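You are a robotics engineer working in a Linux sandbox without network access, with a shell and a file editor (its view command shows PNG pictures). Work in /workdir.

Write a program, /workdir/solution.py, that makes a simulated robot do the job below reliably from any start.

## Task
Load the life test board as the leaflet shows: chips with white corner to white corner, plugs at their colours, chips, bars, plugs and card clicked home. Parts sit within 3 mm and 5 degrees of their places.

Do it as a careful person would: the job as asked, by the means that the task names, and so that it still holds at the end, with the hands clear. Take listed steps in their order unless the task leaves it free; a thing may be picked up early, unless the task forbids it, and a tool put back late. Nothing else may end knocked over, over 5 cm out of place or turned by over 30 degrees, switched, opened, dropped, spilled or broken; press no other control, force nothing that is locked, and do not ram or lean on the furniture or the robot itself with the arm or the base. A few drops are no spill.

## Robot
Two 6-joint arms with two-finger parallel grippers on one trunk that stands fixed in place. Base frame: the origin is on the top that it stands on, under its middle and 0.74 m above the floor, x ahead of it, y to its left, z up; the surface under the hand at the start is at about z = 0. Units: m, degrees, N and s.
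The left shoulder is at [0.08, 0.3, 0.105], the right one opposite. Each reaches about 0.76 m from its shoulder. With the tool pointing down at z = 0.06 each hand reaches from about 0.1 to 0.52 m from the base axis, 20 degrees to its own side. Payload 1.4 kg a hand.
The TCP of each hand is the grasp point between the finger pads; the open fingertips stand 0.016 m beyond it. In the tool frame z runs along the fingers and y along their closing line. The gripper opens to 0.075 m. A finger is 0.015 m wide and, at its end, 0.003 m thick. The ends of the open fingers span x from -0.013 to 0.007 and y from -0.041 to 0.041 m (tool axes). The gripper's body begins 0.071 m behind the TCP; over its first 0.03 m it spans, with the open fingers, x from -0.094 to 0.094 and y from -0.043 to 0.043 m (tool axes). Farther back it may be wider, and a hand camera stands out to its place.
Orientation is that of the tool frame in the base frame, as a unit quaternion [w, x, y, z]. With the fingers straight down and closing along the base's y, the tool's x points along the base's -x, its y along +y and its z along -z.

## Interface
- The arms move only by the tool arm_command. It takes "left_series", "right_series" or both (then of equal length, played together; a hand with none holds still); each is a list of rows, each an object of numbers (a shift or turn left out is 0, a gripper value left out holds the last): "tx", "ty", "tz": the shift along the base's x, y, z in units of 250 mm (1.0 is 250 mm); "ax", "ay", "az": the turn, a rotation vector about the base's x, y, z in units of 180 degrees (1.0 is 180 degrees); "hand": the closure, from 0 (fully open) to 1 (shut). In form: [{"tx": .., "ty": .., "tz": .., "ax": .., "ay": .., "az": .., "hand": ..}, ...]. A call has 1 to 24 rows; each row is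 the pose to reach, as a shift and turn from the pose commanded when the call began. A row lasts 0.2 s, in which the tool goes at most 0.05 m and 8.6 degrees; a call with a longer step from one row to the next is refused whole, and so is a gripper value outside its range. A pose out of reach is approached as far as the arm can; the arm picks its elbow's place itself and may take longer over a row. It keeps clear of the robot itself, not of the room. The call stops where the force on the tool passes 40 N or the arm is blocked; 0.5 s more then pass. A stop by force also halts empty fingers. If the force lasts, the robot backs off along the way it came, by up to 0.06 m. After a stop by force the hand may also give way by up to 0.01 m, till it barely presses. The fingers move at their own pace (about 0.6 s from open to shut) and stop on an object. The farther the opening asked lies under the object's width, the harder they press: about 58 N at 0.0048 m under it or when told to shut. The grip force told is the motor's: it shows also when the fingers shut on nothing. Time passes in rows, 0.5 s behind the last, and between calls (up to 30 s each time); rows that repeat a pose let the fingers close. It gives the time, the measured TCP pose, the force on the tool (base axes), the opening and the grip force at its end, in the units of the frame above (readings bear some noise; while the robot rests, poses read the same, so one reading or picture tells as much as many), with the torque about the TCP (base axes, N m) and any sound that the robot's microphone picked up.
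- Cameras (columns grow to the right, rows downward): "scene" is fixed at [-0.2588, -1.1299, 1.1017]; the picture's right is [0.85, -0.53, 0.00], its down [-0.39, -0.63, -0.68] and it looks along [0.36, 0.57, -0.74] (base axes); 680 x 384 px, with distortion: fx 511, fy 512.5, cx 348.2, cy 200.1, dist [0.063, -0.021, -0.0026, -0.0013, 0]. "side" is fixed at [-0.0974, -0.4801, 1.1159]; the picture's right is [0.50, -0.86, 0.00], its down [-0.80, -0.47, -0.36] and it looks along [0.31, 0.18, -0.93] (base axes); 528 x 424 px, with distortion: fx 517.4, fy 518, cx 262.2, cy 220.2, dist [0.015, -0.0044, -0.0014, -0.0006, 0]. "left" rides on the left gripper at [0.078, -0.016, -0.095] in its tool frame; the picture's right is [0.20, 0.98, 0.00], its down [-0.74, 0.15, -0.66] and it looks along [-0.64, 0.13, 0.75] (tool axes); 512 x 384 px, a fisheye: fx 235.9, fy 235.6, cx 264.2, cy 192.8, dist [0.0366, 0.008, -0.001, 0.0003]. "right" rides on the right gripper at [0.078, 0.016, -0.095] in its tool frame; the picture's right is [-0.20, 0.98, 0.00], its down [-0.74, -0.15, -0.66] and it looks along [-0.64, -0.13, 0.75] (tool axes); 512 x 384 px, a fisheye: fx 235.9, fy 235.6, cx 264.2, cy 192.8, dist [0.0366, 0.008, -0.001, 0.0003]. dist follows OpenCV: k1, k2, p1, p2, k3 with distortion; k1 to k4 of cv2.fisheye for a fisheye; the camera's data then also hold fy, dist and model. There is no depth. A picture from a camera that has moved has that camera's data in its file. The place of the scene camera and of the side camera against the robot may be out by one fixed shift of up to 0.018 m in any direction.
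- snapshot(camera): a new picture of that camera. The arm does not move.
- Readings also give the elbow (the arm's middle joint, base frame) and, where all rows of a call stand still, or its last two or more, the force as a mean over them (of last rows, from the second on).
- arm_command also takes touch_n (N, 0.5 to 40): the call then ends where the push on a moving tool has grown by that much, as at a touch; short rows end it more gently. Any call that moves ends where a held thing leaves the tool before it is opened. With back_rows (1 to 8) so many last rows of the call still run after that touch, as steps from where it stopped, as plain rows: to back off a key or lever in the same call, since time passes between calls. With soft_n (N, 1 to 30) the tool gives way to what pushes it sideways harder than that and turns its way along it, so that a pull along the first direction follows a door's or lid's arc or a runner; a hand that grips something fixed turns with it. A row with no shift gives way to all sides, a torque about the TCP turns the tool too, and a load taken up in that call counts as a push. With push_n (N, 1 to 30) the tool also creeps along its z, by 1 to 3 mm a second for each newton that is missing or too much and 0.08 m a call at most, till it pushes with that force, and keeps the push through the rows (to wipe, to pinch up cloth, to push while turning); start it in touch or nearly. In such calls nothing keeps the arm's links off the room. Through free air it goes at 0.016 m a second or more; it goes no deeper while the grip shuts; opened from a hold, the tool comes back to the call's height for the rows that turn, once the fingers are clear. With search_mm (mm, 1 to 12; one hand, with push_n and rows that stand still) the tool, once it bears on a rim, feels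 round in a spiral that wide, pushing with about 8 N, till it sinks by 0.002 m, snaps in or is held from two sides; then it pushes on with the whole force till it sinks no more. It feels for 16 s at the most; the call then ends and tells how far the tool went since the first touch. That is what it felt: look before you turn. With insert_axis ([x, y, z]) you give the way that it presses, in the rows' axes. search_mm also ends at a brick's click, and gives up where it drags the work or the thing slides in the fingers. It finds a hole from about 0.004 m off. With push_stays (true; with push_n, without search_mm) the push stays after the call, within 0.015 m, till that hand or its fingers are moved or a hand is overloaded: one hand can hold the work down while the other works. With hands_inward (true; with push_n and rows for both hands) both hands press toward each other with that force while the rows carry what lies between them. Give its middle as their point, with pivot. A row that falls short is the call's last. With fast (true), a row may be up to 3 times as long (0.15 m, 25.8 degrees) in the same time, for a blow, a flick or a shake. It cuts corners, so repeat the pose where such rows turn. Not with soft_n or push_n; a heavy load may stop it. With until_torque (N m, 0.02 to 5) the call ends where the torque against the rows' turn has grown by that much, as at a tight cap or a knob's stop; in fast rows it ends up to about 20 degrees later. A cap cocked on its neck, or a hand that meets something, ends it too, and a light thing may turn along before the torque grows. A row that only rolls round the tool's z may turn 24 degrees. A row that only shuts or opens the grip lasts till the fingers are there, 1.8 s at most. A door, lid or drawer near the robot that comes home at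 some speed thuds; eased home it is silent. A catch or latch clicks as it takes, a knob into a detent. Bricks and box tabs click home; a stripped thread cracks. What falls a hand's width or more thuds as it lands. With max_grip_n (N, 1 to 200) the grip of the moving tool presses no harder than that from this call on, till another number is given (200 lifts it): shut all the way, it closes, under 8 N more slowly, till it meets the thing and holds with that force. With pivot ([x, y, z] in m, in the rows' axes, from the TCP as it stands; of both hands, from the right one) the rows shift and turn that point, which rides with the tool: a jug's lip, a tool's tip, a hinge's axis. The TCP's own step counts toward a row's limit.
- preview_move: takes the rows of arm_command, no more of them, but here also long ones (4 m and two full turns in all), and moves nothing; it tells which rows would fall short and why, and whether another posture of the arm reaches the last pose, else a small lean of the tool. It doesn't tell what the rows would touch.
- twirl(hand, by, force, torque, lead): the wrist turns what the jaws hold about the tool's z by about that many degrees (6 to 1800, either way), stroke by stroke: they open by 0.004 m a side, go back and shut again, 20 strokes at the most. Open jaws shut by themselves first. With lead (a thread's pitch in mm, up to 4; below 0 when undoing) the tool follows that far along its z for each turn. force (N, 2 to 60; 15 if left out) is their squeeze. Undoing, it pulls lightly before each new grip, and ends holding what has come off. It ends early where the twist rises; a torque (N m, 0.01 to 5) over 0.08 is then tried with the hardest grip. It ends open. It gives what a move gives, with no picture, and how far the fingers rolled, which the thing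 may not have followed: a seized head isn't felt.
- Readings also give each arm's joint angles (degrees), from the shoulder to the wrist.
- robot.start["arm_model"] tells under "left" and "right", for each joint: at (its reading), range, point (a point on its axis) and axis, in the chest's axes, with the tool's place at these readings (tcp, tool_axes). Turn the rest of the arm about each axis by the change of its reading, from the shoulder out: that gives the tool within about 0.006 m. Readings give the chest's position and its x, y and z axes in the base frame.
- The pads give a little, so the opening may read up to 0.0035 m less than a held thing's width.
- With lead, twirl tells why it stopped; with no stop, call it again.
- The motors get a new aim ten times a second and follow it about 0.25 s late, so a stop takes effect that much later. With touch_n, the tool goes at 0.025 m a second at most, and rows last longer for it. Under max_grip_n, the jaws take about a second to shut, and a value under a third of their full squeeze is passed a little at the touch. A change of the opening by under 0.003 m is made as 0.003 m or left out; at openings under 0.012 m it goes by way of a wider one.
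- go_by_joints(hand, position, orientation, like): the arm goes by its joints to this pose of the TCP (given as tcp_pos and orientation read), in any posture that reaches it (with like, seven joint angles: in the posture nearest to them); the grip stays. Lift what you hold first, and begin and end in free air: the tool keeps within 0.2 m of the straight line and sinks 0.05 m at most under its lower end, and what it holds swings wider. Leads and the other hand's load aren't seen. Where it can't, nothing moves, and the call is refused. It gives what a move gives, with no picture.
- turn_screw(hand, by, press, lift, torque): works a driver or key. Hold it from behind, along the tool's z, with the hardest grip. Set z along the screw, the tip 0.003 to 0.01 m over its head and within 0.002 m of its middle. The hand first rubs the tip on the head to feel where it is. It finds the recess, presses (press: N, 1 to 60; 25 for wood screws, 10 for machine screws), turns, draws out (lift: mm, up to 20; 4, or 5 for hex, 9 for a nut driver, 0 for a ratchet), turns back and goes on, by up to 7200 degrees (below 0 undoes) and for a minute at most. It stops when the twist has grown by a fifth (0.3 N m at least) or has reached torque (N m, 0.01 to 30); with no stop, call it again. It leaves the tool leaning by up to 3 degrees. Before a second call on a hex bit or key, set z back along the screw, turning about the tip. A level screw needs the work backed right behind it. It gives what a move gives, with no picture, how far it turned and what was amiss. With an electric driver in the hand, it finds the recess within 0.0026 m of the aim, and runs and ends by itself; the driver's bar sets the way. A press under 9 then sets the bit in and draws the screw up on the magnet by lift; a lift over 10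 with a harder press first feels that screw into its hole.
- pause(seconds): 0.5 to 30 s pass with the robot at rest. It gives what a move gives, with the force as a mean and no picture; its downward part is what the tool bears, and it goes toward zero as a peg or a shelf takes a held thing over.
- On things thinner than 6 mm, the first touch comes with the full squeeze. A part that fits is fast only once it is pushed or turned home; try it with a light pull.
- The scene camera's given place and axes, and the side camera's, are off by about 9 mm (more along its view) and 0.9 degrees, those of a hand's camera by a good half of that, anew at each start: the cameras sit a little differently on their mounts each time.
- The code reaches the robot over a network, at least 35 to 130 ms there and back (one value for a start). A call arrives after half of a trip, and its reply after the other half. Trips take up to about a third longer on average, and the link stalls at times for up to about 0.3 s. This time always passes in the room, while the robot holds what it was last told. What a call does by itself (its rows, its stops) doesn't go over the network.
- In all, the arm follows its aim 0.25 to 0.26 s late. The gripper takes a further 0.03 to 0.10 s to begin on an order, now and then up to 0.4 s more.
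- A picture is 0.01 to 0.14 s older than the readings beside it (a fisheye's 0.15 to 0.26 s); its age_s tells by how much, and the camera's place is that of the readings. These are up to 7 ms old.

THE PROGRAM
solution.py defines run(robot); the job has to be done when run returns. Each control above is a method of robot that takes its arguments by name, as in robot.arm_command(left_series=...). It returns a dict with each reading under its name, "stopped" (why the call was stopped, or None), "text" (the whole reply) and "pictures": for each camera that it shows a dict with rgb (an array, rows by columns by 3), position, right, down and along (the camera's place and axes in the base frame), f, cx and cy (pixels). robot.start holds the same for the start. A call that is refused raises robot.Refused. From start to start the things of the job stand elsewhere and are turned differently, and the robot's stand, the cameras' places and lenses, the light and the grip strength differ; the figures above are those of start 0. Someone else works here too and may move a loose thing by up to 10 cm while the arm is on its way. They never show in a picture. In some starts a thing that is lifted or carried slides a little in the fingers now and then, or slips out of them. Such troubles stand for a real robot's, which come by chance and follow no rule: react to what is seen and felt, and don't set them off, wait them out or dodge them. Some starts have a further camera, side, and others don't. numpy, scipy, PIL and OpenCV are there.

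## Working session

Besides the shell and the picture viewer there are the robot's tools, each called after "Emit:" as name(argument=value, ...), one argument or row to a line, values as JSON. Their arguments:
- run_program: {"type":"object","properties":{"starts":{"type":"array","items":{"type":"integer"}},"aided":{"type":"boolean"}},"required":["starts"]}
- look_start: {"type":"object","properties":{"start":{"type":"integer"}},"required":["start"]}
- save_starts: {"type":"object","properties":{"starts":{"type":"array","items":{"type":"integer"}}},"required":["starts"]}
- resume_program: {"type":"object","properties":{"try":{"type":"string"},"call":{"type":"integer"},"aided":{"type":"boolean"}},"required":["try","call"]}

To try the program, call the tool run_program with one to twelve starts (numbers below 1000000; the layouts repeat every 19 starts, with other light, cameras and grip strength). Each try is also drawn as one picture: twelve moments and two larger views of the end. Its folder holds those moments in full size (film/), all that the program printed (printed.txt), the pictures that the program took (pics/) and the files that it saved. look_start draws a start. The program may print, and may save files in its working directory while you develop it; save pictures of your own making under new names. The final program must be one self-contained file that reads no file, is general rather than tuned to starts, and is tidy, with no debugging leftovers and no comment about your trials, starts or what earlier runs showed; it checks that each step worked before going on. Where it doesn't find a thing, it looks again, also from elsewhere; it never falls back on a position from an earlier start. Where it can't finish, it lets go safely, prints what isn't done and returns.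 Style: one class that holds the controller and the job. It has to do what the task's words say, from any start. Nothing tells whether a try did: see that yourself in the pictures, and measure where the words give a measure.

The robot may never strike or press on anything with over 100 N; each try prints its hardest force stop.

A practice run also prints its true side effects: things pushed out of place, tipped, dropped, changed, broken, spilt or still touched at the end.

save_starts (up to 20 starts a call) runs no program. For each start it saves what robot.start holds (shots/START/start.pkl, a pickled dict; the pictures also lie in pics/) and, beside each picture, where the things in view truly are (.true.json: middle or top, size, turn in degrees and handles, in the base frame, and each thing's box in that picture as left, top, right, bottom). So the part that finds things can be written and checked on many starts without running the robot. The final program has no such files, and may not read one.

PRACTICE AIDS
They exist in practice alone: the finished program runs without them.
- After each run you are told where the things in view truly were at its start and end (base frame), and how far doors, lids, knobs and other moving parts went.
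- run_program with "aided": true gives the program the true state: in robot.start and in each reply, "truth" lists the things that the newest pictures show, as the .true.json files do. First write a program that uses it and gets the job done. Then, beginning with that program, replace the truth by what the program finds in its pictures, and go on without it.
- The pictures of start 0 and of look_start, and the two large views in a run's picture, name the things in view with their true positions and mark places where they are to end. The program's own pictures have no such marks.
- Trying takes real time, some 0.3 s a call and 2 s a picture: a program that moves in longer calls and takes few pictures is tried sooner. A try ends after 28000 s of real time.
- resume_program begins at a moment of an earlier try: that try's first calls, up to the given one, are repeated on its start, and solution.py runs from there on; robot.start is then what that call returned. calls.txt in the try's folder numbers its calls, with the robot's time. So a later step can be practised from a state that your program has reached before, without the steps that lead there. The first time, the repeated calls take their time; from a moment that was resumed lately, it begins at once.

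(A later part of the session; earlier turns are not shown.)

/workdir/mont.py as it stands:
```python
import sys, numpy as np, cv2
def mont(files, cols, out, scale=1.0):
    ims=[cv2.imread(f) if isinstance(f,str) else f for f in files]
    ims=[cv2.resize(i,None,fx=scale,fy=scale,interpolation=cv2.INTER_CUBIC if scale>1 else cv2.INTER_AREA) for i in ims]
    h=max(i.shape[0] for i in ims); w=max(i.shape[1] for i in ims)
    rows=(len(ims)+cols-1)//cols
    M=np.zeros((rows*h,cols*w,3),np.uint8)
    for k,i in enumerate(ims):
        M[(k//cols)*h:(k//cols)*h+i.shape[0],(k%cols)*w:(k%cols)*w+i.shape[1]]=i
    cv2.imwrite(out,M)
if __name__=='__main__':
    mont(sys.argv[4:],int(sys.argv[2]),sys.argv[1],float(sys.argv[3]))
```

View /workdir/tmp/a.png

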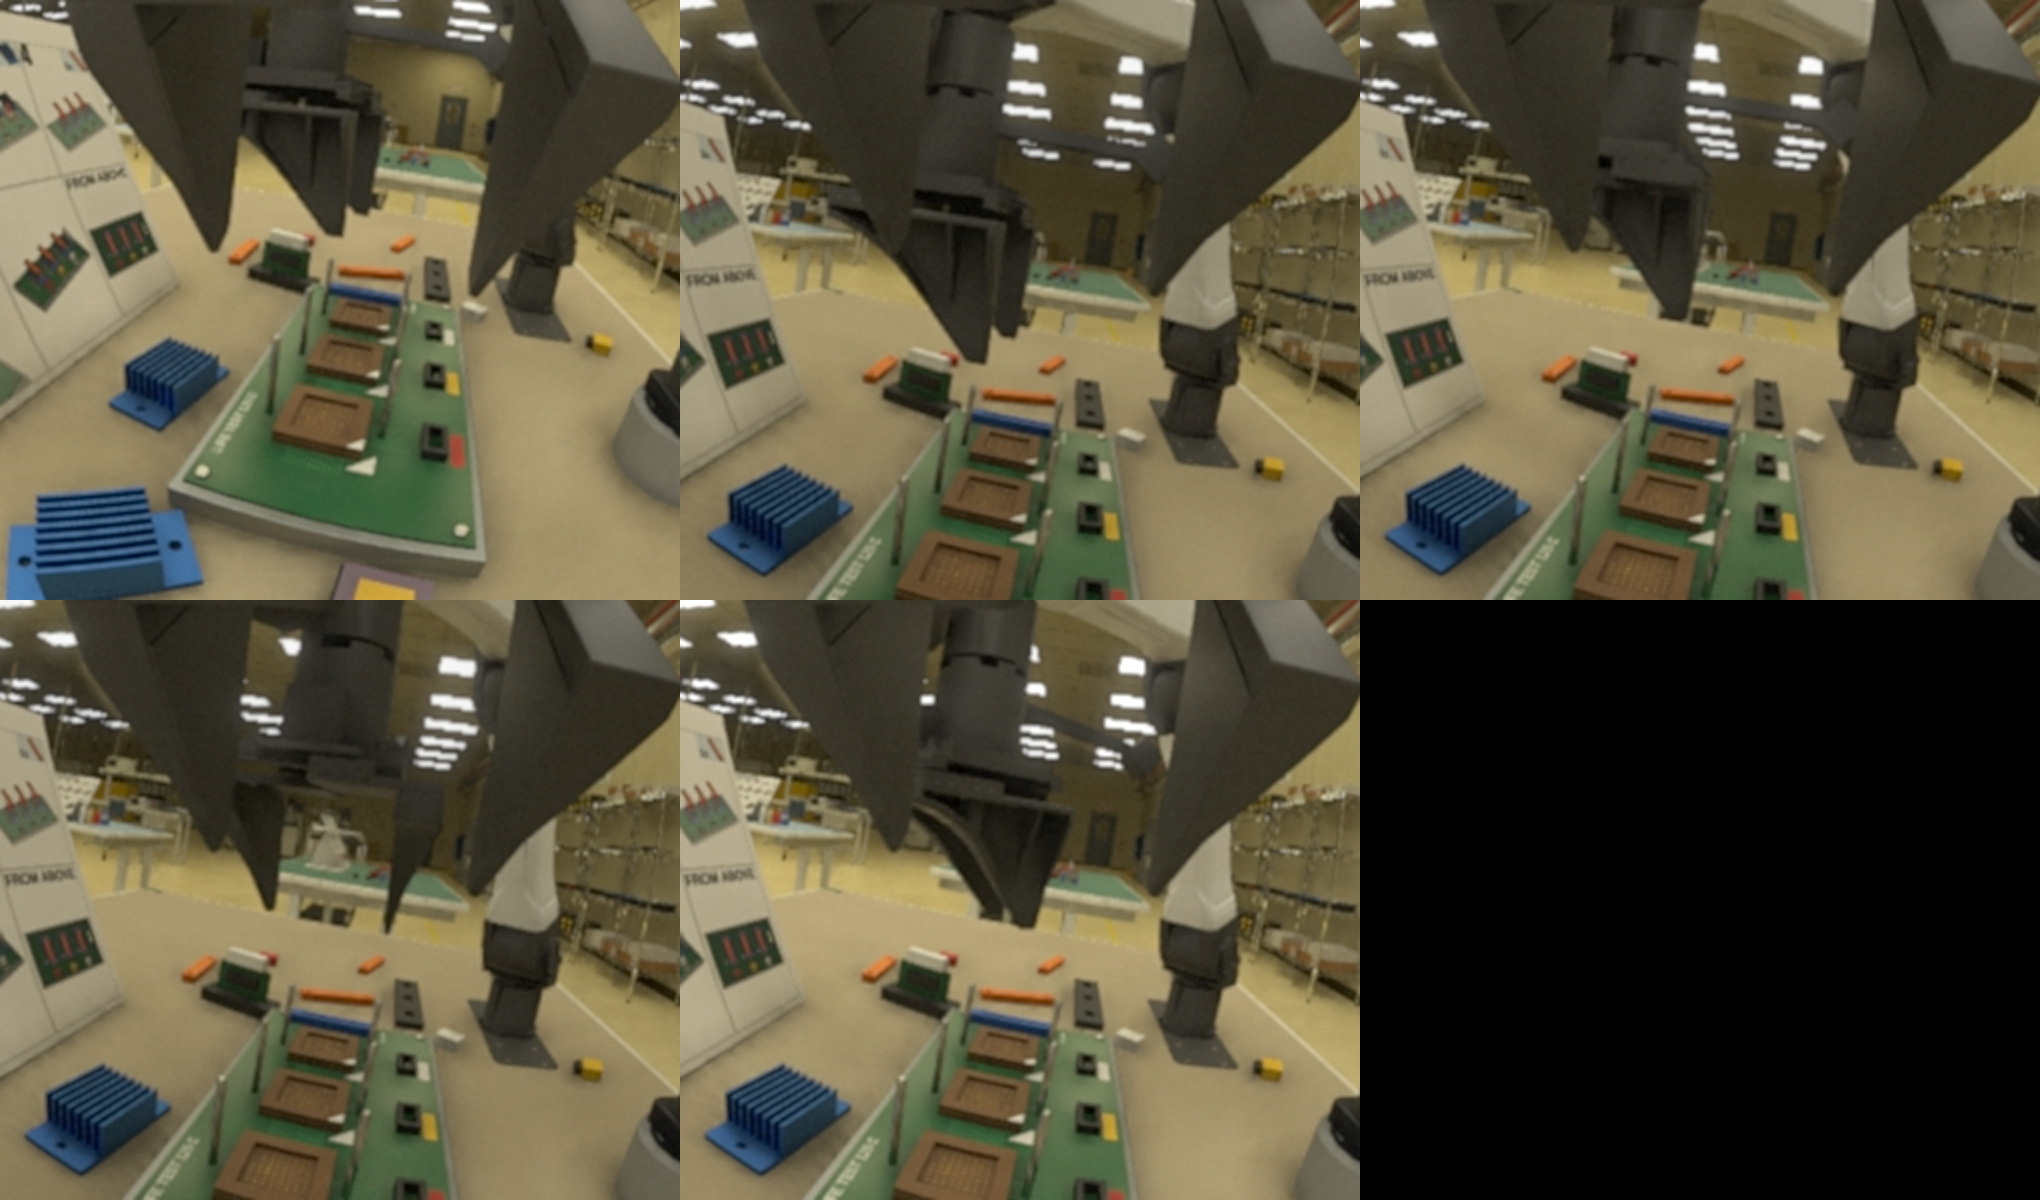

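```bash
cd /workdir && ls -la . src dev runs tmp | head -120 && wc -l src/* dev/*.py && cat pre.py
```

```text
.:
total 56
drwxr-xr-x  9 agent agent 4096 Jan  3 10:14 .
drwxr-xr-x 22 root  root  4096 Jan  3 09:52 ..
drwxr-xr-x  2 agent agent 4096 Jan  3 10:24 dev
-rw-r--r--  1 agent agent  630 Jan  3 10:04 mont.py
drwxr-xr-x  2 agent agent 4096 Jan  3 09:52 pics
-rw-r--r--  1 agent agent 1292 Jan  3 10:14 pre.py
drwxr-xr-x  9 agent agent 4096 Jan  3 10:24 runs
drwxr-xr-x 21 agent agent 4096 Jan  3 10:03 shots
-rw-r--r--  1 agent agent 5984 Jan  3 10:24 solution.py
drwxr-xr-x  2 agent agent 4096 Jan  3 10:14 src
drwxr-xr-x  3 agent agent 4096 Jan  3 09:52 start0
drwxr-xr-x  2 agent agent 4096 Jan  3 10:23 tmp
-rw-r--r--  1 agent agent  902 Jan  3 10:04 truth.py

dev:
total 52
drwxr-xr-x 2 agent agent 4096 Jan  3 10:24 .
drwxr-xr-x 9 agent agent 4096 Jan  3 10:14 ..
-rw-r--r-- 1 agent agent 2271 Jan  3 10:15 ba.py
-rw-r--r-- 1 agent agent 1424 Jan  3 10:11 cam0.py
-rw-r--r-- 1 agent agent  535 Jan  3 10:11 crop.py
-rw-r--r-- 1 agent agent 1006 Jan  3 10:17 crude.py
-rw-r--r-- 1 agent agent 1532 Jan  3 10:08 e2.py
-rw-r--r-- 1 agent agent 1011 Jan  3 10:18 e3.py
-rw-r--r-- 1 agent agent 1992 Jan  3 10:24 e4.py
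-rw-r--r-- 1 agent agent  761 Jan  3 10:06 kin.py
-rw-r--r-- 1 agent agent 3992 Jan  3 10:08 lib0.py
-rw-r--r-- 1 agent agent 2445 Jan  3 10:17 models.py
-rw-r--r-- 1 agent agent  403 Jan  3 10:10 show.py

runs:
total 36
drwxr-xr-x 9 agent agent 4096 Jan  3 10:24 .
drwxr-xr-x 9 agent agent 4096 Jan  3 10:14 ..
drwxr-xr-x 3 agent agent 4096 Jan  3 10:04 002_start6
drwxr-xr-x 4 agent agent 4096 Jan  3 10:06 003_start12
drwxr-xr-x 4 agent agent 4096 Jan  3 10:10 004_start12
drwxr-xr-x 4 agent agent 4096 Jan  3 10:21 005_start12
drwxr-xr-x 4 agent agent 4096 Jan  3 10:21 005_start31
drwxr-xr-x 4 agent agent 4096 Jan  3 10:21 005_start50
drwxr-xr-x 4 agent agent 4096 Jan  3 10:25 006_start12

src:
total 36
drwxr-xr-x 2 agent agent  4096 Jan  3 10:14 .
drwxr-xr-x 9 agent agent  4096 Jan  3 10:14 ..
-rw-r--r-- 1 agent agent  1661 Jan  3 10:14 a_geom.py
-rw-r--r-- 1 agent agent  4335 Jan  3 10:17 b_solid.py
-rw-r--r-- 1 agent agent   889 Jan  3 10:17 c_models.py
-rw-r--r-- 1 agent agent 10924 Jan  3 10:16 d_vision.py

tmp:
total 9368
drwxr-xr-x 2 agent agent    4096 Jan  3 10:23 .
drwxr-xr-x 9 agent agent    4096 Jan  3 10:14 ..
-rw-r--r-- 1 agent agent 2478643 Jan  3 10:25 a.png
-rw-r--r-- 1 agent agent  155094 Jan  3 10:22 arm12.pkl
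-rw-r--r-- 1 agent agent  155094 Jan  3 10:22 arm31.pkl
-rw-r--r-- 1 agent agent  155094 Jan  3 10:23 arm50.pkl
-rw-r--r-- 1 agent agent 2731572 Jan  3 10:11 b.png
-rw-r--r-- 1 agent agent 3889256 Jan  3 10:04 c.png
-rw-r--r-- 1 agent agent    3200 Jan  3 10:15 pl12.pkl
-rw-r--r-- 1 agent agent     770 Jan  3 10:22 t.py
-rw-r--r-- 1 agent agent    1980 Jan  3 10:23 t2.py
   70 src/a_geom.py
   86 src/b_solid.py
   19 src/c_models.py
  196 src/d_vision.py
   38 dev/ba.py
   28 dev/cam0.py
   14 dev/crop.py
   18 dev/crude.py
   16 dev/e2.py
   24 dev/e3.py
   40 dev/e4.py
   16 dev/kin.py
   79 dev/lib0.py
   37 dev/models.py
   10 dev/show.py
  691 total
import sys,glob,pickle,time,json; sys.path.insert(0,'/workdir')
for _f in sorted(glob.glob('/workdir/src/[a-z]_*.py')): exec(compile(open(_f).read(),_f,'exec'))
from mont import mont
np.set_printoptions(precision=3,suppress=True,linewidth=170)
def camT(p):
    R=np.c_[p['right'],p['down'],p['along']]; U,_,V=np.linalg.svd(R); return pose(U@V,p['position'])
PCOL=dict(table=(150,130,90),green=(0,160,0),metal=(160,190,190),brown=(130,60,20),blue=(0,60,255),dark=(0,0,0),white=(255,255,255),red=(255,0,0),yellow=(255,255,0),orange=(255,130,0),purple=(200,0,200),paper=(200,200,160))
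def paintimg(v):
    C=np.array([PCOL[n] for n in PAINT_NAMES],float)
    return (np.einsum('khw,kc->hwc',v.shares,C)+(1-v.shares.sum(0))[...,None]*np.array([0,255,255])).astype(np.uint8)[:,:,::-1]
def draw(v,items,sc=2,im=None,others=()):
    if im is None: im=cv2.resize((255*(v.rgb[:,:,::-1]/255)**.8).astype(np.uint8),None,fx=sc,fy=sc,interpolation=cv2.INTER_CUBIC)
    for k,(b,pl) in enumerate(items):
        e=visible_edges(v,b,pl,[x for j,x in enumerate(items) if j!=k]+list(others))
        for u,l in zip(project(v,apply(pl,b.points[e.index])),e.lone):
            cv2.circle(im,tuple(int(t) for t in np.round(((u+.5)*sc-.5)*16)),14,(255,0,255) if l else (255,255,0),-1,cv2.LINE_AA,4)
    return im
```

```bash
cd /workdir && cat src/a_geom.py src/b_solid.py src/c_models.py
```

```text
"""Loads the life test board: chips, heat sinks, clamp bars, load plugs and the pattern card."""
from types import SimpleNamespace as Record

import cv2
import numpy as np
from scipy.optimize import least_squares
from scipy.spatial import ConvexHull
from scipy.spatial.transform import Rotation

MM = 0.001
DEG = np.pi / 180


# ---------------------------------------------------------------- poses (4 x 4 matrices)

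def pose(rotation=None, position=(0, 0, 0)):
    m = np.eye(4)
    m[:3, 3] = position
    if rotation is not None:
        m[:3, :3] = rotation
    return m


def shift(x=0.0, y=0.0, z=0.0):
    return pose(None, (x, y, z))


def turn(axis, degrees):
    i, j = {"x": (1, 2), "y": (2, 0), "z": (0, 1)}[axis]
    m = np.eye(4)
    m[i, i] = m[j, j] = np.cos(degrees * DEG)
    m[j, i] = np.sin(degrees * DEG)
    m[i, j] = -m[j, i]
    return m


def inverse(m):
    return pose(m[:3, :3].T, -m[:3, :3].T @ m[:3, 3])


def apply(m, points):
    return np.asarray(points) @ m[:3, :3].T + m[:3, 3]


def unit(v):
    return v / (np.linalg.norm(v, axis=-1, keepdims=True) + 1e-12)


def from_twist(twist):
    """A pose from a shift and a rotation vector."""
    return pose(cv2.Rodrigues(np.array(twist[3:], float))[0], twist[:3])


def to_twist(m):
    return np.r_[m[:3, 3], Rotation.from_matrix(m[:3, :3]).as_rotvec()]


def heading(m):
    return np.arctan2(m[1, 0], m[0, 0]) / DEG


def wrap(degrees, period=360):
    return (degrees + period / 2) % period - period / 2


def spread(millimetres, degrees):
    """Standard deviations of a twist."""
    return np.r_[np.broadcast_to(millimetres, 3) * MM, np.broadcast_to(degrees, 3) * DEG]


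# ---------------------------------------------------------------- shapes made of convex solids

def prism(outline, bottom, top, paint):
    """A convex, anticlockwise outline drawn up from bottom to top. All in millimetres."""
    low = np.c_[outline, np.full(len(outline), bottom)] * MM
    high = np.c_[outline, np.full(len(outline), top)] * MM
    normals = unit(np.cross(np.roll(low, -1, 0) - low, [0, 0, 1]))
    planes = np.r_[np.c_[normals, -(normals * low).sum(1)], [[0, 0, 1, -top * MM], [0, 0, -1, bottom * MM]]]
    edges = list(zip(high, np.roll(high, -1, 0)))
    if top - bottom > 0.2:
        edges += list(zip(low, np.roll(low, -1, 0))) + list(zip(low, high))
    return Record(planes=planes, edges=edges, paint=paint, corners=np.r_[low, high])


def box(x, y, width, depth, bottom, top, paint):
    outline = np.array([[-1, -1], [1, -1], [1, 1], [-1, 1]]) * (width / 2, depth / 2) + (x, y)
    return prism(outline, bottom, top, paint)


def disc(x, y, diameter, bottom, top, paint, sides=8):
    angles = (np.arange(sides) + 0.5) * 2 * np.pi / sides
    radius = diameter / (1 + np.cos(np.pi / sides))
    return prism(np.c_[x + radius * np.cos(angles), y + radius * np.sin(angles)], bottom, top, paint)


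def corner_mark(x, y, size, height):
    return prism([[x, y], [x + size, y], [x, y + size]], height, height + 0.05, "white")


def walls(x, y, outer, inner, bottom, top, paint):
    """Four walls round a pocket."""
    thick = (np.array(outer) - inner) / 2
    away = (np.array(outer) + inner) / 4
    return [solid for s in (-1, 1) for solid in (
        box(x + s * away[0], y, thick[0], inner[1], bottom, top, paint),
        box(x, y + s * away[1], outer[0], thick[1], bottom, top, paint))]


def hull(corners, paint):
    """A solid that only hides what lies behind it."""
    corners = np.array(corners) * MM
    return Record(planes=np.unique(ConvexHull(corners).equations.round(7), axis=0), edges=[], paint=paint,
                  corners=corners)


def shape(solids, spacing):
    """Solids joined for ray casting, with points every `spacing` millimetres along their edges."""
    points, tangents, owners = [np.zeros((0, 3))], [np.zeros((0, 3))], []
    for index, solid in enumerate(solids):
        for a, b in solid.edges:
            count = max(1, int(np.linalg.norm(b - a) / MM / spacing + 0.37))
            points.append(a + np.outer((np.arange(count) + 0.5) / count, b - a))
            tangents.append(np.tile(unit(b - a), (count, 1)))
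            owners += [index] * count
    centres = np.array([(s.corners.min(0) + s.corners.max(0)) / 2 for s in solids])
    return Record(solids=solids, points=np.vstack(points), tangents=np.vstack(tangents), owners=np.array(owners),
                  centres=centres, corners=np.vstack([s.corners for s in solids]),
                  radii=np.array([np.linalg.norm(s.corners - c, axis=1).max() for s, c in zip(solids, centres)]))


def cast(scene, rays):
    """What rays from the camera meet first. `scene` lists (shape, pose in the camera's frame)."""
    count = len(rays)
    hit = Record(depth=np.full(count, np.inf), item=np.full(count, -1), solid=np.full(count, -1),
                 paint=np.full(count, -1), normal=np.zeros((count, 3)))
    for item, (body, place) in enumerate(scene):
        origin, local = inverse(place)[:3, 3], rays @ place[:3, :3]
        towards = body.centres - origin
        near = (towards ** 2).sum(1) - np.maximum(local @ towards.T, 0) ** 2 < body.radii ** 2
        for index, solid in enumerate(body.solids):
            chosen = np.flatnonzero(near[:, index])
            if not len(chosen):
                continue
            slope = local[chosen] @ solid.planes[:, :3].T
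            slope[np.abs(slope) < 1e-12] = 1e-12
            reach = -(solid.planes[:, :3] @ origin + solid.planes[:, 3]) / slope
            entering = np.where(slope < 0, reach, -np.inf)
            depth = entering.max(1)
            met = (depth > 0) & (depth < np.where(slope > 0, reach, np.inf).min(1)) & (depth < hit.depth[chosen])
            chosen = chosen[met]
            hit.depth[chosen], hit.item[chosen], hit.solid[chosen] = depth[met], item, index
            hit.paint[chosen] = PAINT_CODES[solid.paint]
            hit.normal[chosen] = solid.planes[entering[met].argmax(1), :3] @ place[:3, :3].T
    return hit


GAMMA = 2.0
# Each paint has one or more shades: the middle and the width of its tone (see `tone`).
PAINTS = {
    "table": [((-0.05, 0, 0), (0.2, 0.035, 0.05))],
    "green": [((-0.9, -0.6, 0.0), (0.3, 0.2, 0.15)), ((-0.3, -0.3, -0.2), (0.2, 0.08, 0.08))],
    "metal": [((0.05, -0.15, -0.27), (0.25, 0.04, 0.06))],
    "brown": [((-0.65, 0.33, 0.08), (0.3, 0.08, 0.12))],
    "blue": [((-0.6, -0.65, -0.8), (0.5, 0.2, 0.2))],
    "dark": [((-1.2, -0.08, -0.2), (0.35, 0.06, 0.12))],
    "white": [((0.42, -0.08, -0.2), (0.15, 0.035, 0.06))],
    "red": [((-0.5, 0.95, -0.2), (0.3, 0.18, 0.12))],
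    "yellow": [((-0.1, 0.13, 0.85), (0.3, 0.07, 0.22))],
    "orange": [((-0.2, 0.55, 0.45), (0.35, 0.09, 0.15))],
    "purple": [((-0.6, 0.1, -0.38), (0.25, 0.06, 0.08))],
}
PAINT_NAMES = list(PAINTS)
PAINT_CODES = {name: code for code, name in enumerate(["hidden", "any", *PAINTS], -2)}
```

```bash
cd /workdir && cat src/d_vision.py dev/lib0.py dev/models.py
```

```text
# ---------------------------------------------------------------- pictures

def project(view, points):
    """Pixels of points given in the camera's frame."""
    x, y, z = points[..., 0], points[..., 1], points[..., 2]
    k = view.dist
    if view.fisheye:
        radius = np.hypot(x, y) + 1e-12
        angle = np.arctan2(radius, z)
        a2 = angle * angle
        scale = angle * (1 + a2 * (k[0] + a2 * (k[1] + a2 * (k[2] + a2 * k[3])))) / radius
        x, y = x * scale, y * scale
    else:
        x, y = x / np.maximum(z, 1e-3), y / np.maximum(z, 1e-3)
        r2 = np.minimum(x * x + y * y, 2.0)
        scale = 1 + r2 * (k[0] + r2 * (k[1] + r2 * k[4]))
        x, y = (x * scale + 2 * k[2] * x * y + k[3] * (r2 + 2 * x * x),
                y * scale + 2 * k[3] * x * y + k[2] * (r2 + 2 * y * y))
    return np.stack([x, y], -1) * view.focal + view.centre


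def rays_of(view, pixels):
    """Unit rays in the camera's frame through pixels."""
    aim = flat = (np.asarray(pixels, float) - view.centre) / view.focal
    for _ in range(7):
        if view.fisheye:
            angle = np.linalg.norm(flat, axis=-1, keepdims=True)
            rays = np.concatenate([unit(flat) * np.sin(angle), np.cos(angle)], -1)
        else:
            rays = unit(np.concatenate([flat, np.ones_like(flat[..., :1])], -1))
        flat = flat + 0.9 * (aim - (project(view, rays) - view.centre) / view.focal)
    return rays


def sample(image, pixels, method=cv2.INTER_LINEAR):
    """Values of an image at pixels in an array of any shape; nothing outside it."""
    flat = pixels.reshape(-1, 2).astype(np.float32)
    padded = np.r_[flat, np.zeros((1024 - len(flat) % 1024, 2), np.float32)].reshape(-1, 1024, 2)
    values = cv2.remap(image, padded, None, method)
    return values.reshape(-1, *image.shape[2:])[:len(flat)].reshape(*pixels.shape[:-1], *image.shape[2:])


def tone(rgb, table):
    """Brightness, red against green and green against blue, all relative to the table's colour."""
    r, g, b = np.moveaxis(np.log(rgb / table + 0.06) - np.log(1.06), -1, 0)
    return np.stack([(r + g + b) / 3, r - g, g - b], -1)


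def make_view(picture, place):
    """A picture ready for use, taken by a camera at `place`: each pixel has a share of each paint."""
    rgb = picture["rgb"].astype(np.float32)
    view = Record(rgb=rgb, place=place, focal=np.array([picture["f"], picture.get("fy", picture["f"])]),
                  centre=np.array([picture["cx"], picture["cy"]]), fisheye=picture.get("model") == "fisheye",
                  dist=np.array(picture.get("dist", np.zeros(5))), blockers=[])
    grid = np.stack(np.meshgrid(np.arange(rgb.shape[1]), np.arange(rgb.shape[0])), -1)
    view.usable = np.ones(rgb.shape[:2], np.float32)
    if view.fisheye:
        view.usable[np.linalg.norm(grid - view.centre, axis=-1) > 250] = 0
    view.usable[:2] = view.usable[-2:] = view.usable[:, :2] = view.usable[:, -2:] = 0
    smooth = cv2.GaussianBlur(rgb, (0, 0), 0.6)
    view.table = table_colour(view, smooth[::4, ::4], grid[::4, ::4])
    view.light = (rgb / np.float32(view.table[1])) ** GAMMA
    tones = tone(smooth, view.table).astype(np.float32)
    shares = np.zeros((len(PAINTS),) + rgb.shape[:2], np.float32)
    for share, shades in zip(shares, PAINTS.values()):
        for middle, width in shades:
            share += (1 + (((tones - np.float32(middle)) / np.float32(width)) ** 2).sum(-1) / 6) ** -4.5
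    view.shares = shares / (shares.sum(0) + np.float32(0.002))
    return view


def table_colour(view, rgb, pixels):
    """The commonest tan among the pixels that look at the work area."""
    rays = rays_of(view, pixels) @ view.place[:3, :3].T
    spots = view.place[:3, 3] - rays * (view.place[2, 3] / np.minimum(rays[..., 2:], -1e-3))
    tan = (np.abs(tone(rgb, np.array([1.14, 1, 0.65]) * rgb[..., 1:2] + 1e-3)[..., 1:]) < (0.12, 0.2)).all(-1)
    tan &= rgb[..., 1] > 55
    near = tan & (np.abs(spots[..., 0] - 0.25) < 0.25) & (np.abs(spots[..., 1]) < 0.7)
    colours = rgb[near if near.sum() > 100 else tan if tan.any() else ~tan]
    colour = np.median(colours, 0)
    for _ in range(3):
        close = (np.abs(tone(colours, colour)) < (0.2, 0.05, 0.08)).all(-1)
        colour = np.median(colours[close], 0) if close.any() else colour
    return colour


def share_of(view, paints, pixels):
    """For each row of pixels, the share of that row's paint."""
    shares = np.zeros(pixels.shape[:-1], np.float32)
    for paint in np.unique(paints[paints >= 0]):
        shares[paints == paint] = sample(view.shares[paint], pixels[paints == paint])
    return shares


def visible_edges(view, body, place, others, clear=2.0):
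    """The edge points of a shape that show as a lone step in the picture, with the paint on each side."""
    points = apply(place, body.points)
    pixels = project(view, points)
    along = project(view, points + 1e-4 * body.tangents @ place[:3, :3].T) - pixels
    chosen = np.flatnonzero((sample(view.usable, pixels) > 0.99) & (np.linalg.norm(along, axis=1) > 0.01))
    across = unit(along[chosen])[:, ::-1] * (1, -1)
    probes = pixels[chosen, None] + across[:, None] * np.array([-clear, -0.25, 0.25, clear])[:, None]
    hit = cast([(body, place)] + others + view.blockers, rays_of(view, probes.reshape(-1, 2)))
    depth, item, solid, paint = (v.reshape(-1, 4) for v in (hit.depth, hit.item, hit.solid, hit.paint))
    normal = hit.normal.reshape(-1, 4, 3)
    alike = (paint[:, 1:] == paint[:, :-1]) & (np.abs(normal[:, 1:] - normal[:, :-1]).sum(-1) < 0.3)
    distance = np.linalg.norm(points[chosen], axis=1)
    own = (item[:, 1:3] == 0) & (solid[:, 1:3] == body.owners[chosen, None])
    good = (own & (np.abs(depth[:, 1:3] - distance[:, None]) < 0.015 * distance[:, None])).any(1)
    good &= (depth[:, 1:3].min(1) > 0.985 * distance) & (paint != -2).all(1) & ~alike[:, 1]
    return Record(index=chosen[good], paints=paint[good][:, 1:3], lone=(alike[:, 0] & alike[:, 2])[good])


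def find_edges(view, pixels, across, edges, reach):
    """How far each edge lies from its pixel along `across`, and how clearly it shows there."""
    steps = np.arange(-reach - 2.5, reach + 2.6, 0.5)
    line = pixels[:, None] + across[:, None] * steps[:, None]
    offsets = steps[5:-5]

    def sides(profile):
        means = (profile[:, :-3] + profile[:, 1:-2] + profile[:, 2:-1] + profile[:, 3:]) / 4
        return means[:, :len(offsets)], means[:, -len(offsets):]

    if reach > 2:
        first = sides(share_of(view, edges.paints[:, 0], line))
        second = sides(share_of(view, edges.paints[:, 1], line))
        known = np.maximum((edges.paints >= 0).sum(1, keepdims=True), 1)
        score = (first[0] - first[1] + second[1] - second[0]) / known
        best = (score * np.exp(-0.5 * (offsets / reach) ** 2)).argmax(1)
        return offsets[best], np.clip(score[np.arange(len(best)), best] - 0.15, 0, 0.5) * 2
    along = across[:, None, ::-1] * (1, -1)
    profile = sum(sample(view.light, line + k * along, cv2.INTER_CUBIC) for k in (-1, 0, 1)) / 3
    slope = profile[:, 6:-4] - profile[:, 4:-6] + profile[:, 7:-3] - profile[:, 3:-7]
    strength = np.linalg.norm(slope, axis=-1)
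    best = (strength[:, 1:-1] * np.exp(-0.125 * (offsets[1:-1] / reach) ** 2)).argmax(1) + 1
    before, peak, after = (strength[np.arange(len(best)), best + k] for k in (-1, 0, 1))
    found = offsets[best] + 0.25 * (after - before) / np.maximum(2 * peak - before - after, 1e-6)
    clear = (peak >= before) & (peak >= after) & edges.lone
    level = np.linalg.norm(profile[np.arange(len(best)), best + 5], axis=-1) + 0.01
    return np.where(clear, found, 0), clear * np.clip((peak / level ** (1 - 1 / GAMMA) / GAMMA - 0.06) / 0.25, 0, 1)


def fit(view, body, place, sigma, others=(), reaches=(8, 6, 4, 3, 2, 2, 1.5), prior=None):
    """The pose in the camera's frame that lays a shape's edges on the picture's.

    It starts at `place` and is drawn towards `prior`, of which `sigma` is the spread in the shape's axes.
    """
    prior = place if prior is None else prior
    edges, result = None, Record(place=place, matched=0.0, count=0, information=np.zeros((6, 6)))
    for step, reach in enumerate(reaches):
        if step % 2 == 0 or edges is None:
            edges = visible_edges(view, body, place, list(others))
        if len(edges.index) < 8:
            return result
        local, tangents = body.points[edges.index], body.tangents[edges.index]
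        pixels = project(view, apply(place, local))
        moved = np.stack([project(view, apply(place, local + 1e-5 * e)) - pixels for e in np.eye(3)], -1) / 1e-5
        across = unit(np.einsum("nij,nj->ni", moved, tangents))[:, ::-1] * (1, -1)
        offsets, weights = find_edges(view, pixels, across, edges, reach)
        slope = np.einsum("ni,nij->nj", across, moved)
        jacobian = np.c_[slope, np.cross(local, slope)]
        gap, twist = to_twist(inverse(place) @ prior), np.zeros(6)
        noise = 0.5 if reach <= 2 else 0.35 * reach
        for scale in (3, 2, 1.4, 1, 1):
            errors = offsets - jacobian @ twist
            robust = weights / (1 + (errors / (scale * noise)) ** 2) ** 2 / noise ** 2
            information = jacobian.T @ (jacobian * robust[:, None])
            twist = np.linalg.solve(information + np.diag(sigma ** -2.0),
                                    jacobian.T @ (robust * offsets) + gap / sigma ** 2)
        place = place @ from_twist(twist)
        agree = (np.abs(errors) < 0.8) & (weights > 0.1)
        telling = edges.lone & (edges.paints[:, 0] != edges.paints[:, 1])
        result = Record(place=place, matched=agree[telling].mean() if telling.any() else 0.0, count=agree.sum(),
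                        information=information, edges=edges, pixels=pixels + across * offsets[:, None],
                        across=across, weights=weights, errors=errors)
    return result


def surface_spots(view, body, place, others=(), limit=400):
    """Points on the seen faces of a shape with their paints, and points just outside its outline."""
    pixels = project(view, apply(place, body.corners))
    low, high = pixels.min(0), pixels.max(0)
    rim = 0.12 * np.sqrt((high - low).prod()) + 1
    step = np.sqrt((high - low + 2 * rim).prod() / (2 * limit))
    grid = np.stack(np.meshgrid(*(np.arange(a - rim, b + rim, step) for a, b in zip(low, high))), -1)
    rays = rays_of(view, grid.reshape(-1, 2))
    hit = cast([(body, place)] + list(others), rays)
    inside = (hit.item == 0) & (hit.paint >= 0)
    size = 2 * int(round(rim / step)) + 1
    around = cv2.dilate(inside.reshape(grid.shape[:2]).astype(np.uint8), np.ones((size, size), np.uint8))
    outside = (around.ravel() > 0) & (hit.item < 0)
    back = inverse(place)
    return Record(points=apply(back, rays[inside] * hit.depth[inside, None]), paints=hit.paint[inside],
                  outside=apply(back, rays[outside] * np.linalg.norm(apply(place, body.corners.mean(0)))))


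import numpy as np, time, pickle, cv2
from scipy.spatial.transform import Rotation as Rot
np.set_printoptions(precision=4,suppress=True,linewidth=170)
def rot(axis,deg): return Rot.from_euler(axis,deg,degrees=True).as_matrix()
def T(R=None,p=(0,0,0)):
    M=np.eye(4); M[:3,3]=p
    if R is not None: M[:3,:3]=R
    return M
def inv(M): return T(M[:3,:3].T,-M[:3,:3].T@M[:3,3])
DOWN=np.diag([-1.,1,-1])
BASE={'left':np.array([.06,.3,.105]),'right':np.array([.06,-.3,.105])}
LO=np.array([-148,-88,2,-88,2,-118.]);HI=np.array([173,118,175,88,178,118.])
def fk(side,q):
    s=1 if side=='right' else -1
    M=T(rot('z',s*q[0]),BASE[side])@T(rot('y',q[1]),(.02,0,0))@T(rot('y',q[2]-90),(0,0,.264))@T(rot('y',q[3]-90),(.245,0,.06))
    M=M@T(rot('x',-s*(q[4]-90)),(0,0,-.074))@T(rot('z',-s*q[5]))@T(DOWN,(-.044,0,-.1663))
    return M
def ik(side,M):
    s=1 if side=='right' else -1
    w=M[:3,3]-.044*M[:3,0]-.1663*M[:3,2]-BASE[side]
    a=np.degrees(np.arctan2(w[1],w[0])); Rz=rot('z',a)
    R=Rz.T@M[:3,:3]@DOWN; w=Rz.T@w
    pitch,yaw,roll=Rot.from_matrix(R).as_euler('YXZ',degrees=True)
    v=w+rot('y',pitch)@[0,0,.074]-[.02,0,0]
    L1,L2=.264,np.hypot(.245,.06); d=np.hypot(v[0],v[2])
    c=(d*d-L1*L1-L2*L2)/(2*L1*L2)
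    if abs(c)>1: return None
    e=np.arccos(c)
    q2=np.degrees(np.arctan2(v[0],v[2])-np.arctan2(L2*np.sin(e),L1+L2*np.cos(e)))
    q3=np.degrees(e+np.arctan2(.06,.245))
    return np.array([s*a,q2,q3,pitch+180-q2-q3,90-s*yaw,-s*roll])
def ok(q,m=1): return q is not None and (q>LO+m).all() and (q<HI-m).all()
def tool(p,yaw=0,pitch=0,lean=0): return T(rot('z',yaw)@rot('y',-pitch)@rot('x',lean)@DOWN,p)
class Dev:
    def __init__(s,robot):
        s.robot=robot; s.r=robot.start; s.log=[]; s.cmd={a:s.pose(a) for a in BASE}
        for a in BASE: s.cmd[a][2,3]+=0.003
    def pose(s,a):
        q=s.r[a+'_orientation']; return T(Rot.from_quat([q[1],q[2],q[3],q[0]]).as_matrix(),s.r[a+'_tcp_pos'])
    def q(s,a): return np.delete(s.r[a+'_joint angles'],2)
    def play(s,a,poses,hand=None,**k):
        while poses:
            part,poses=poses[:24],poses[24:]
            C=s.cmd[a]; rows=[]
            for M in part:
                row=dict(zip(['tx','ty','tz','ax','ay','az'],map(float,np.r_[(M[:3,3]-C[:3,3])/.25,Rot.from_matrix(M[:3,:3]@C[:3,:3].T).as_rotvec()/np.pi])))
                if hand is not None: row['hand']=hand
                rows.append(row)
            s.r=s.robot.arm_command(**{a+'_series':rows},**k)
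            s.cmd[a]=part[-1]
            if s.r['stopped']:
                print('STOP',s.r['stopped']); s.cmd[a]=s.pose(a); return False
        return True
    def line(s,A,B,step=.03,ang=7):
        d=B[:3,3]-A[:3,3]; w=Rot.from_matrix(B[:3,:3]@A[:3,:3].T).as_rotvec()
        n=int(max(1,np.ceil(np.linalg.norm(d)/step),np.ceil(np.degrees(np.linalg.norm(w))/ang)))
        return [T(Rot.from_rotvec(w*i/n).as_matrix()@A[:3,:3],A[:3,3]+d*i/n) for i in range(1,n+1)]
    def go(s,a,M,hand=None,**k):
        q=ik(a,M)
        if not ok(q): print('NO IK',M[:3,3],q); return False
        return s.play(a,s.line(s.cmd[a],M),hand,**k)
    def goj(s,a,M,hand=None,**k):
        q=ik(a,M); q0=ik(a,s.cmd[a])
        if not ok(q): print('NO IK',M[:3,3],q); return False
        n=1
        while True:
            P=[fk(a,q0+(q-q0)*i/n) for i in range(n+1)]
            if all(len(s.line(A,B,.04,8))==1 for A,B in zip(P,P[1:])): break
            n+=1
        return s.play(a,P[1:],hand,**k)
    def snap(s,c,tag=''):
        r=s.robot.snapshot(camera=c)
        s.log.append(dict(cam=c,tag=tag,pic=r['pictures'][c],truth=r.get('truth'),r={k:v for k,v in s.r.items() if k not in('pictures','text','truth')},cmd=dict(s.cmd)))
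        return r['pictures'][c]
    def save(s): pickle.dump(s.log,open('log.pkl','wb'))
def camM(a):
    sg=1 if a=='right' else -1
    r=np.array([-.2*sg,.98,0]);al=np.array([-.64,-.13*sg,.75]);al/=np.linalg.norm(al);r-=al*(r@al);r/=np.linalg.norm(r)
    return T(np.c_[r,np.cross(al,r),al],(.078,.016*sg,-.095))
BP=dict(pw=310,pd=156,pz=8,bw=300,bd=146,bz=10,pitch=80,sy=15,so=50,si=34,sz=20,sf=14,tri=10,tx=33,ts=15,
        gy=-50,gow=27,god=15,giw=21,gid=9,gz=18,ly=-65,lw=30,ld=8,cx=134,cy=15,cow=14,cod=80,ciw=3,cid=61,cz=22,py=35,ph=65,pdia=4,sx=0,p0=0)
BP.update(pw=316,pd=158,bw=306,bd=148,sy=16,so=52,si=35,sz=18.5,tx=34,ts=16,gy=-51,gow=28,god=16,ly=-66,cx=134,cy=16,cz=20)
def board_shape(P):
    P=Record(**P)
    S=[box(0,0,P.pw,P.pd,P.p0,P.pz,'metal'),box(0,0,P.bw,P.bd,P.pz,P.bz,'green')]
    for k,c in zip((-1,0,1),('red','yellow','white')):
        x=k*P.pitch+P.sx
        S+=walls(x,P.sy,(P.so,P.so),(P.si,P.si),P.bz,P.sz,'brown')+[box(x,P.sy,P.si,P.si,P.bz,P.sf,'brown')]
        S+=[corner_mark(x-P.so/2,P.sy-P.so/2,P.tri,P.sz),corner_mark(x-P.tx,P.sy-P.tx,P.ts,P.bz)]
        S+=walls(x,P.gy,(P.gow,P.god),(P.giw,P.gid),P.bz,P.gz,'dark')
        S+=[box(x,P.ly,P.lw,P.ld,P.bz,P.bz+.05,c)]
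        S+=[disc(x,P.sy+s*P.py,P.pdia+.5,P.bz,P.ph,'hidden') for s in(-1,1)]
    S+=walls(P.cx,P.cy,(P.cow,P.cod),(P.ciw,P.cid),P.bz,P.cz,'blue')
    return shape(S,3)

BP.update(pw=318,pd=158,pz=8,bw=308,bd=148,sy=16,so=51.6,si=35.2,sz=19,sf=14.5,tri=9.7,tx=34,ts=15,gy=-51,gow=27.6,god=15.8,giw=21.2,gid=9.2,gz=18,ly=-66,cx=134,cy=16,cow=13.6,cod=79.6,ciw=3.2,cid=61.2,cz=20)
CH=dict(w=40,pin=34,z0=5,z1=8,lid=24,z2=9,tri=10,t0=20)
def chip_shape(P):
    P=Record(**P)
    return shape([box(0,0,P.pin,P.pin,0,P.z0,'hidden'),box(0,0,P.w,P.w,P.z0,P.z1,'purple'),box(0,0,P.lid,P.lid,P.z1,P.z2,'yellow'),corner_mark(-P.t0,-P.t0,P.tri,P.z1)],1.5)
HS=dict(w=44,l=86,zb=4,fl=52,ft=2,fx=21,z=26,hy=35,hd=6)
def sink_shape(P):
    P=Record(**P)
    return shape([box(0,0,P.w,P.l,0,P.zb,'blue')]+[box(x,0,P.ft,P.fl,P.zb,P.z,'blue') for x in np.linspace(-P.fx,P.fx,8)]+[disc(0,s*P.hy,P.hd,P.zb,P.zb+.05,'any',12) for s in(-1,1)],2)
BA=dict(w=16,l=86,z0=0,z=11,hy=35,hd=6)
def bar_shape(P):
    P=Record(**P)
    return shape([box(0,0,P.w,P.l,P.z0,P.z,'orange')]+[disc(0,s*P.hy,P.hd,P.z,P.z+.05,'any',12) for s in(-1,1)],1.5)
PG=dict(w=26,d=14,z=28,z0=8,nw=20,nd=8,n0=0)
def plug_shape(P,c='red'):
    P=Record(**P)
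    return shape([box(0,0,P.nw,P.nd,P.n0,P.z0,'dark'),box(0,0,P.w,P.d,P.z0,P.z,c)],1)
CA=dict(t=2,w=60,pz=46,hw=12,hl=44,h0=44,z=56,ct=7,cl=40,c0=16,c1=34,bw=30,bl=80,bz=10)
def card_shape(P):
    P=Record(**P)
    return shape([box(0,0,P.t,P.w,0,P.pz,'green'),box(0,0,P.hw,P.hl,P.h0,P.z,'white'),box(0,0,P.ct,P.cl,P.c0,P.c1,'dark')],1.5)
```

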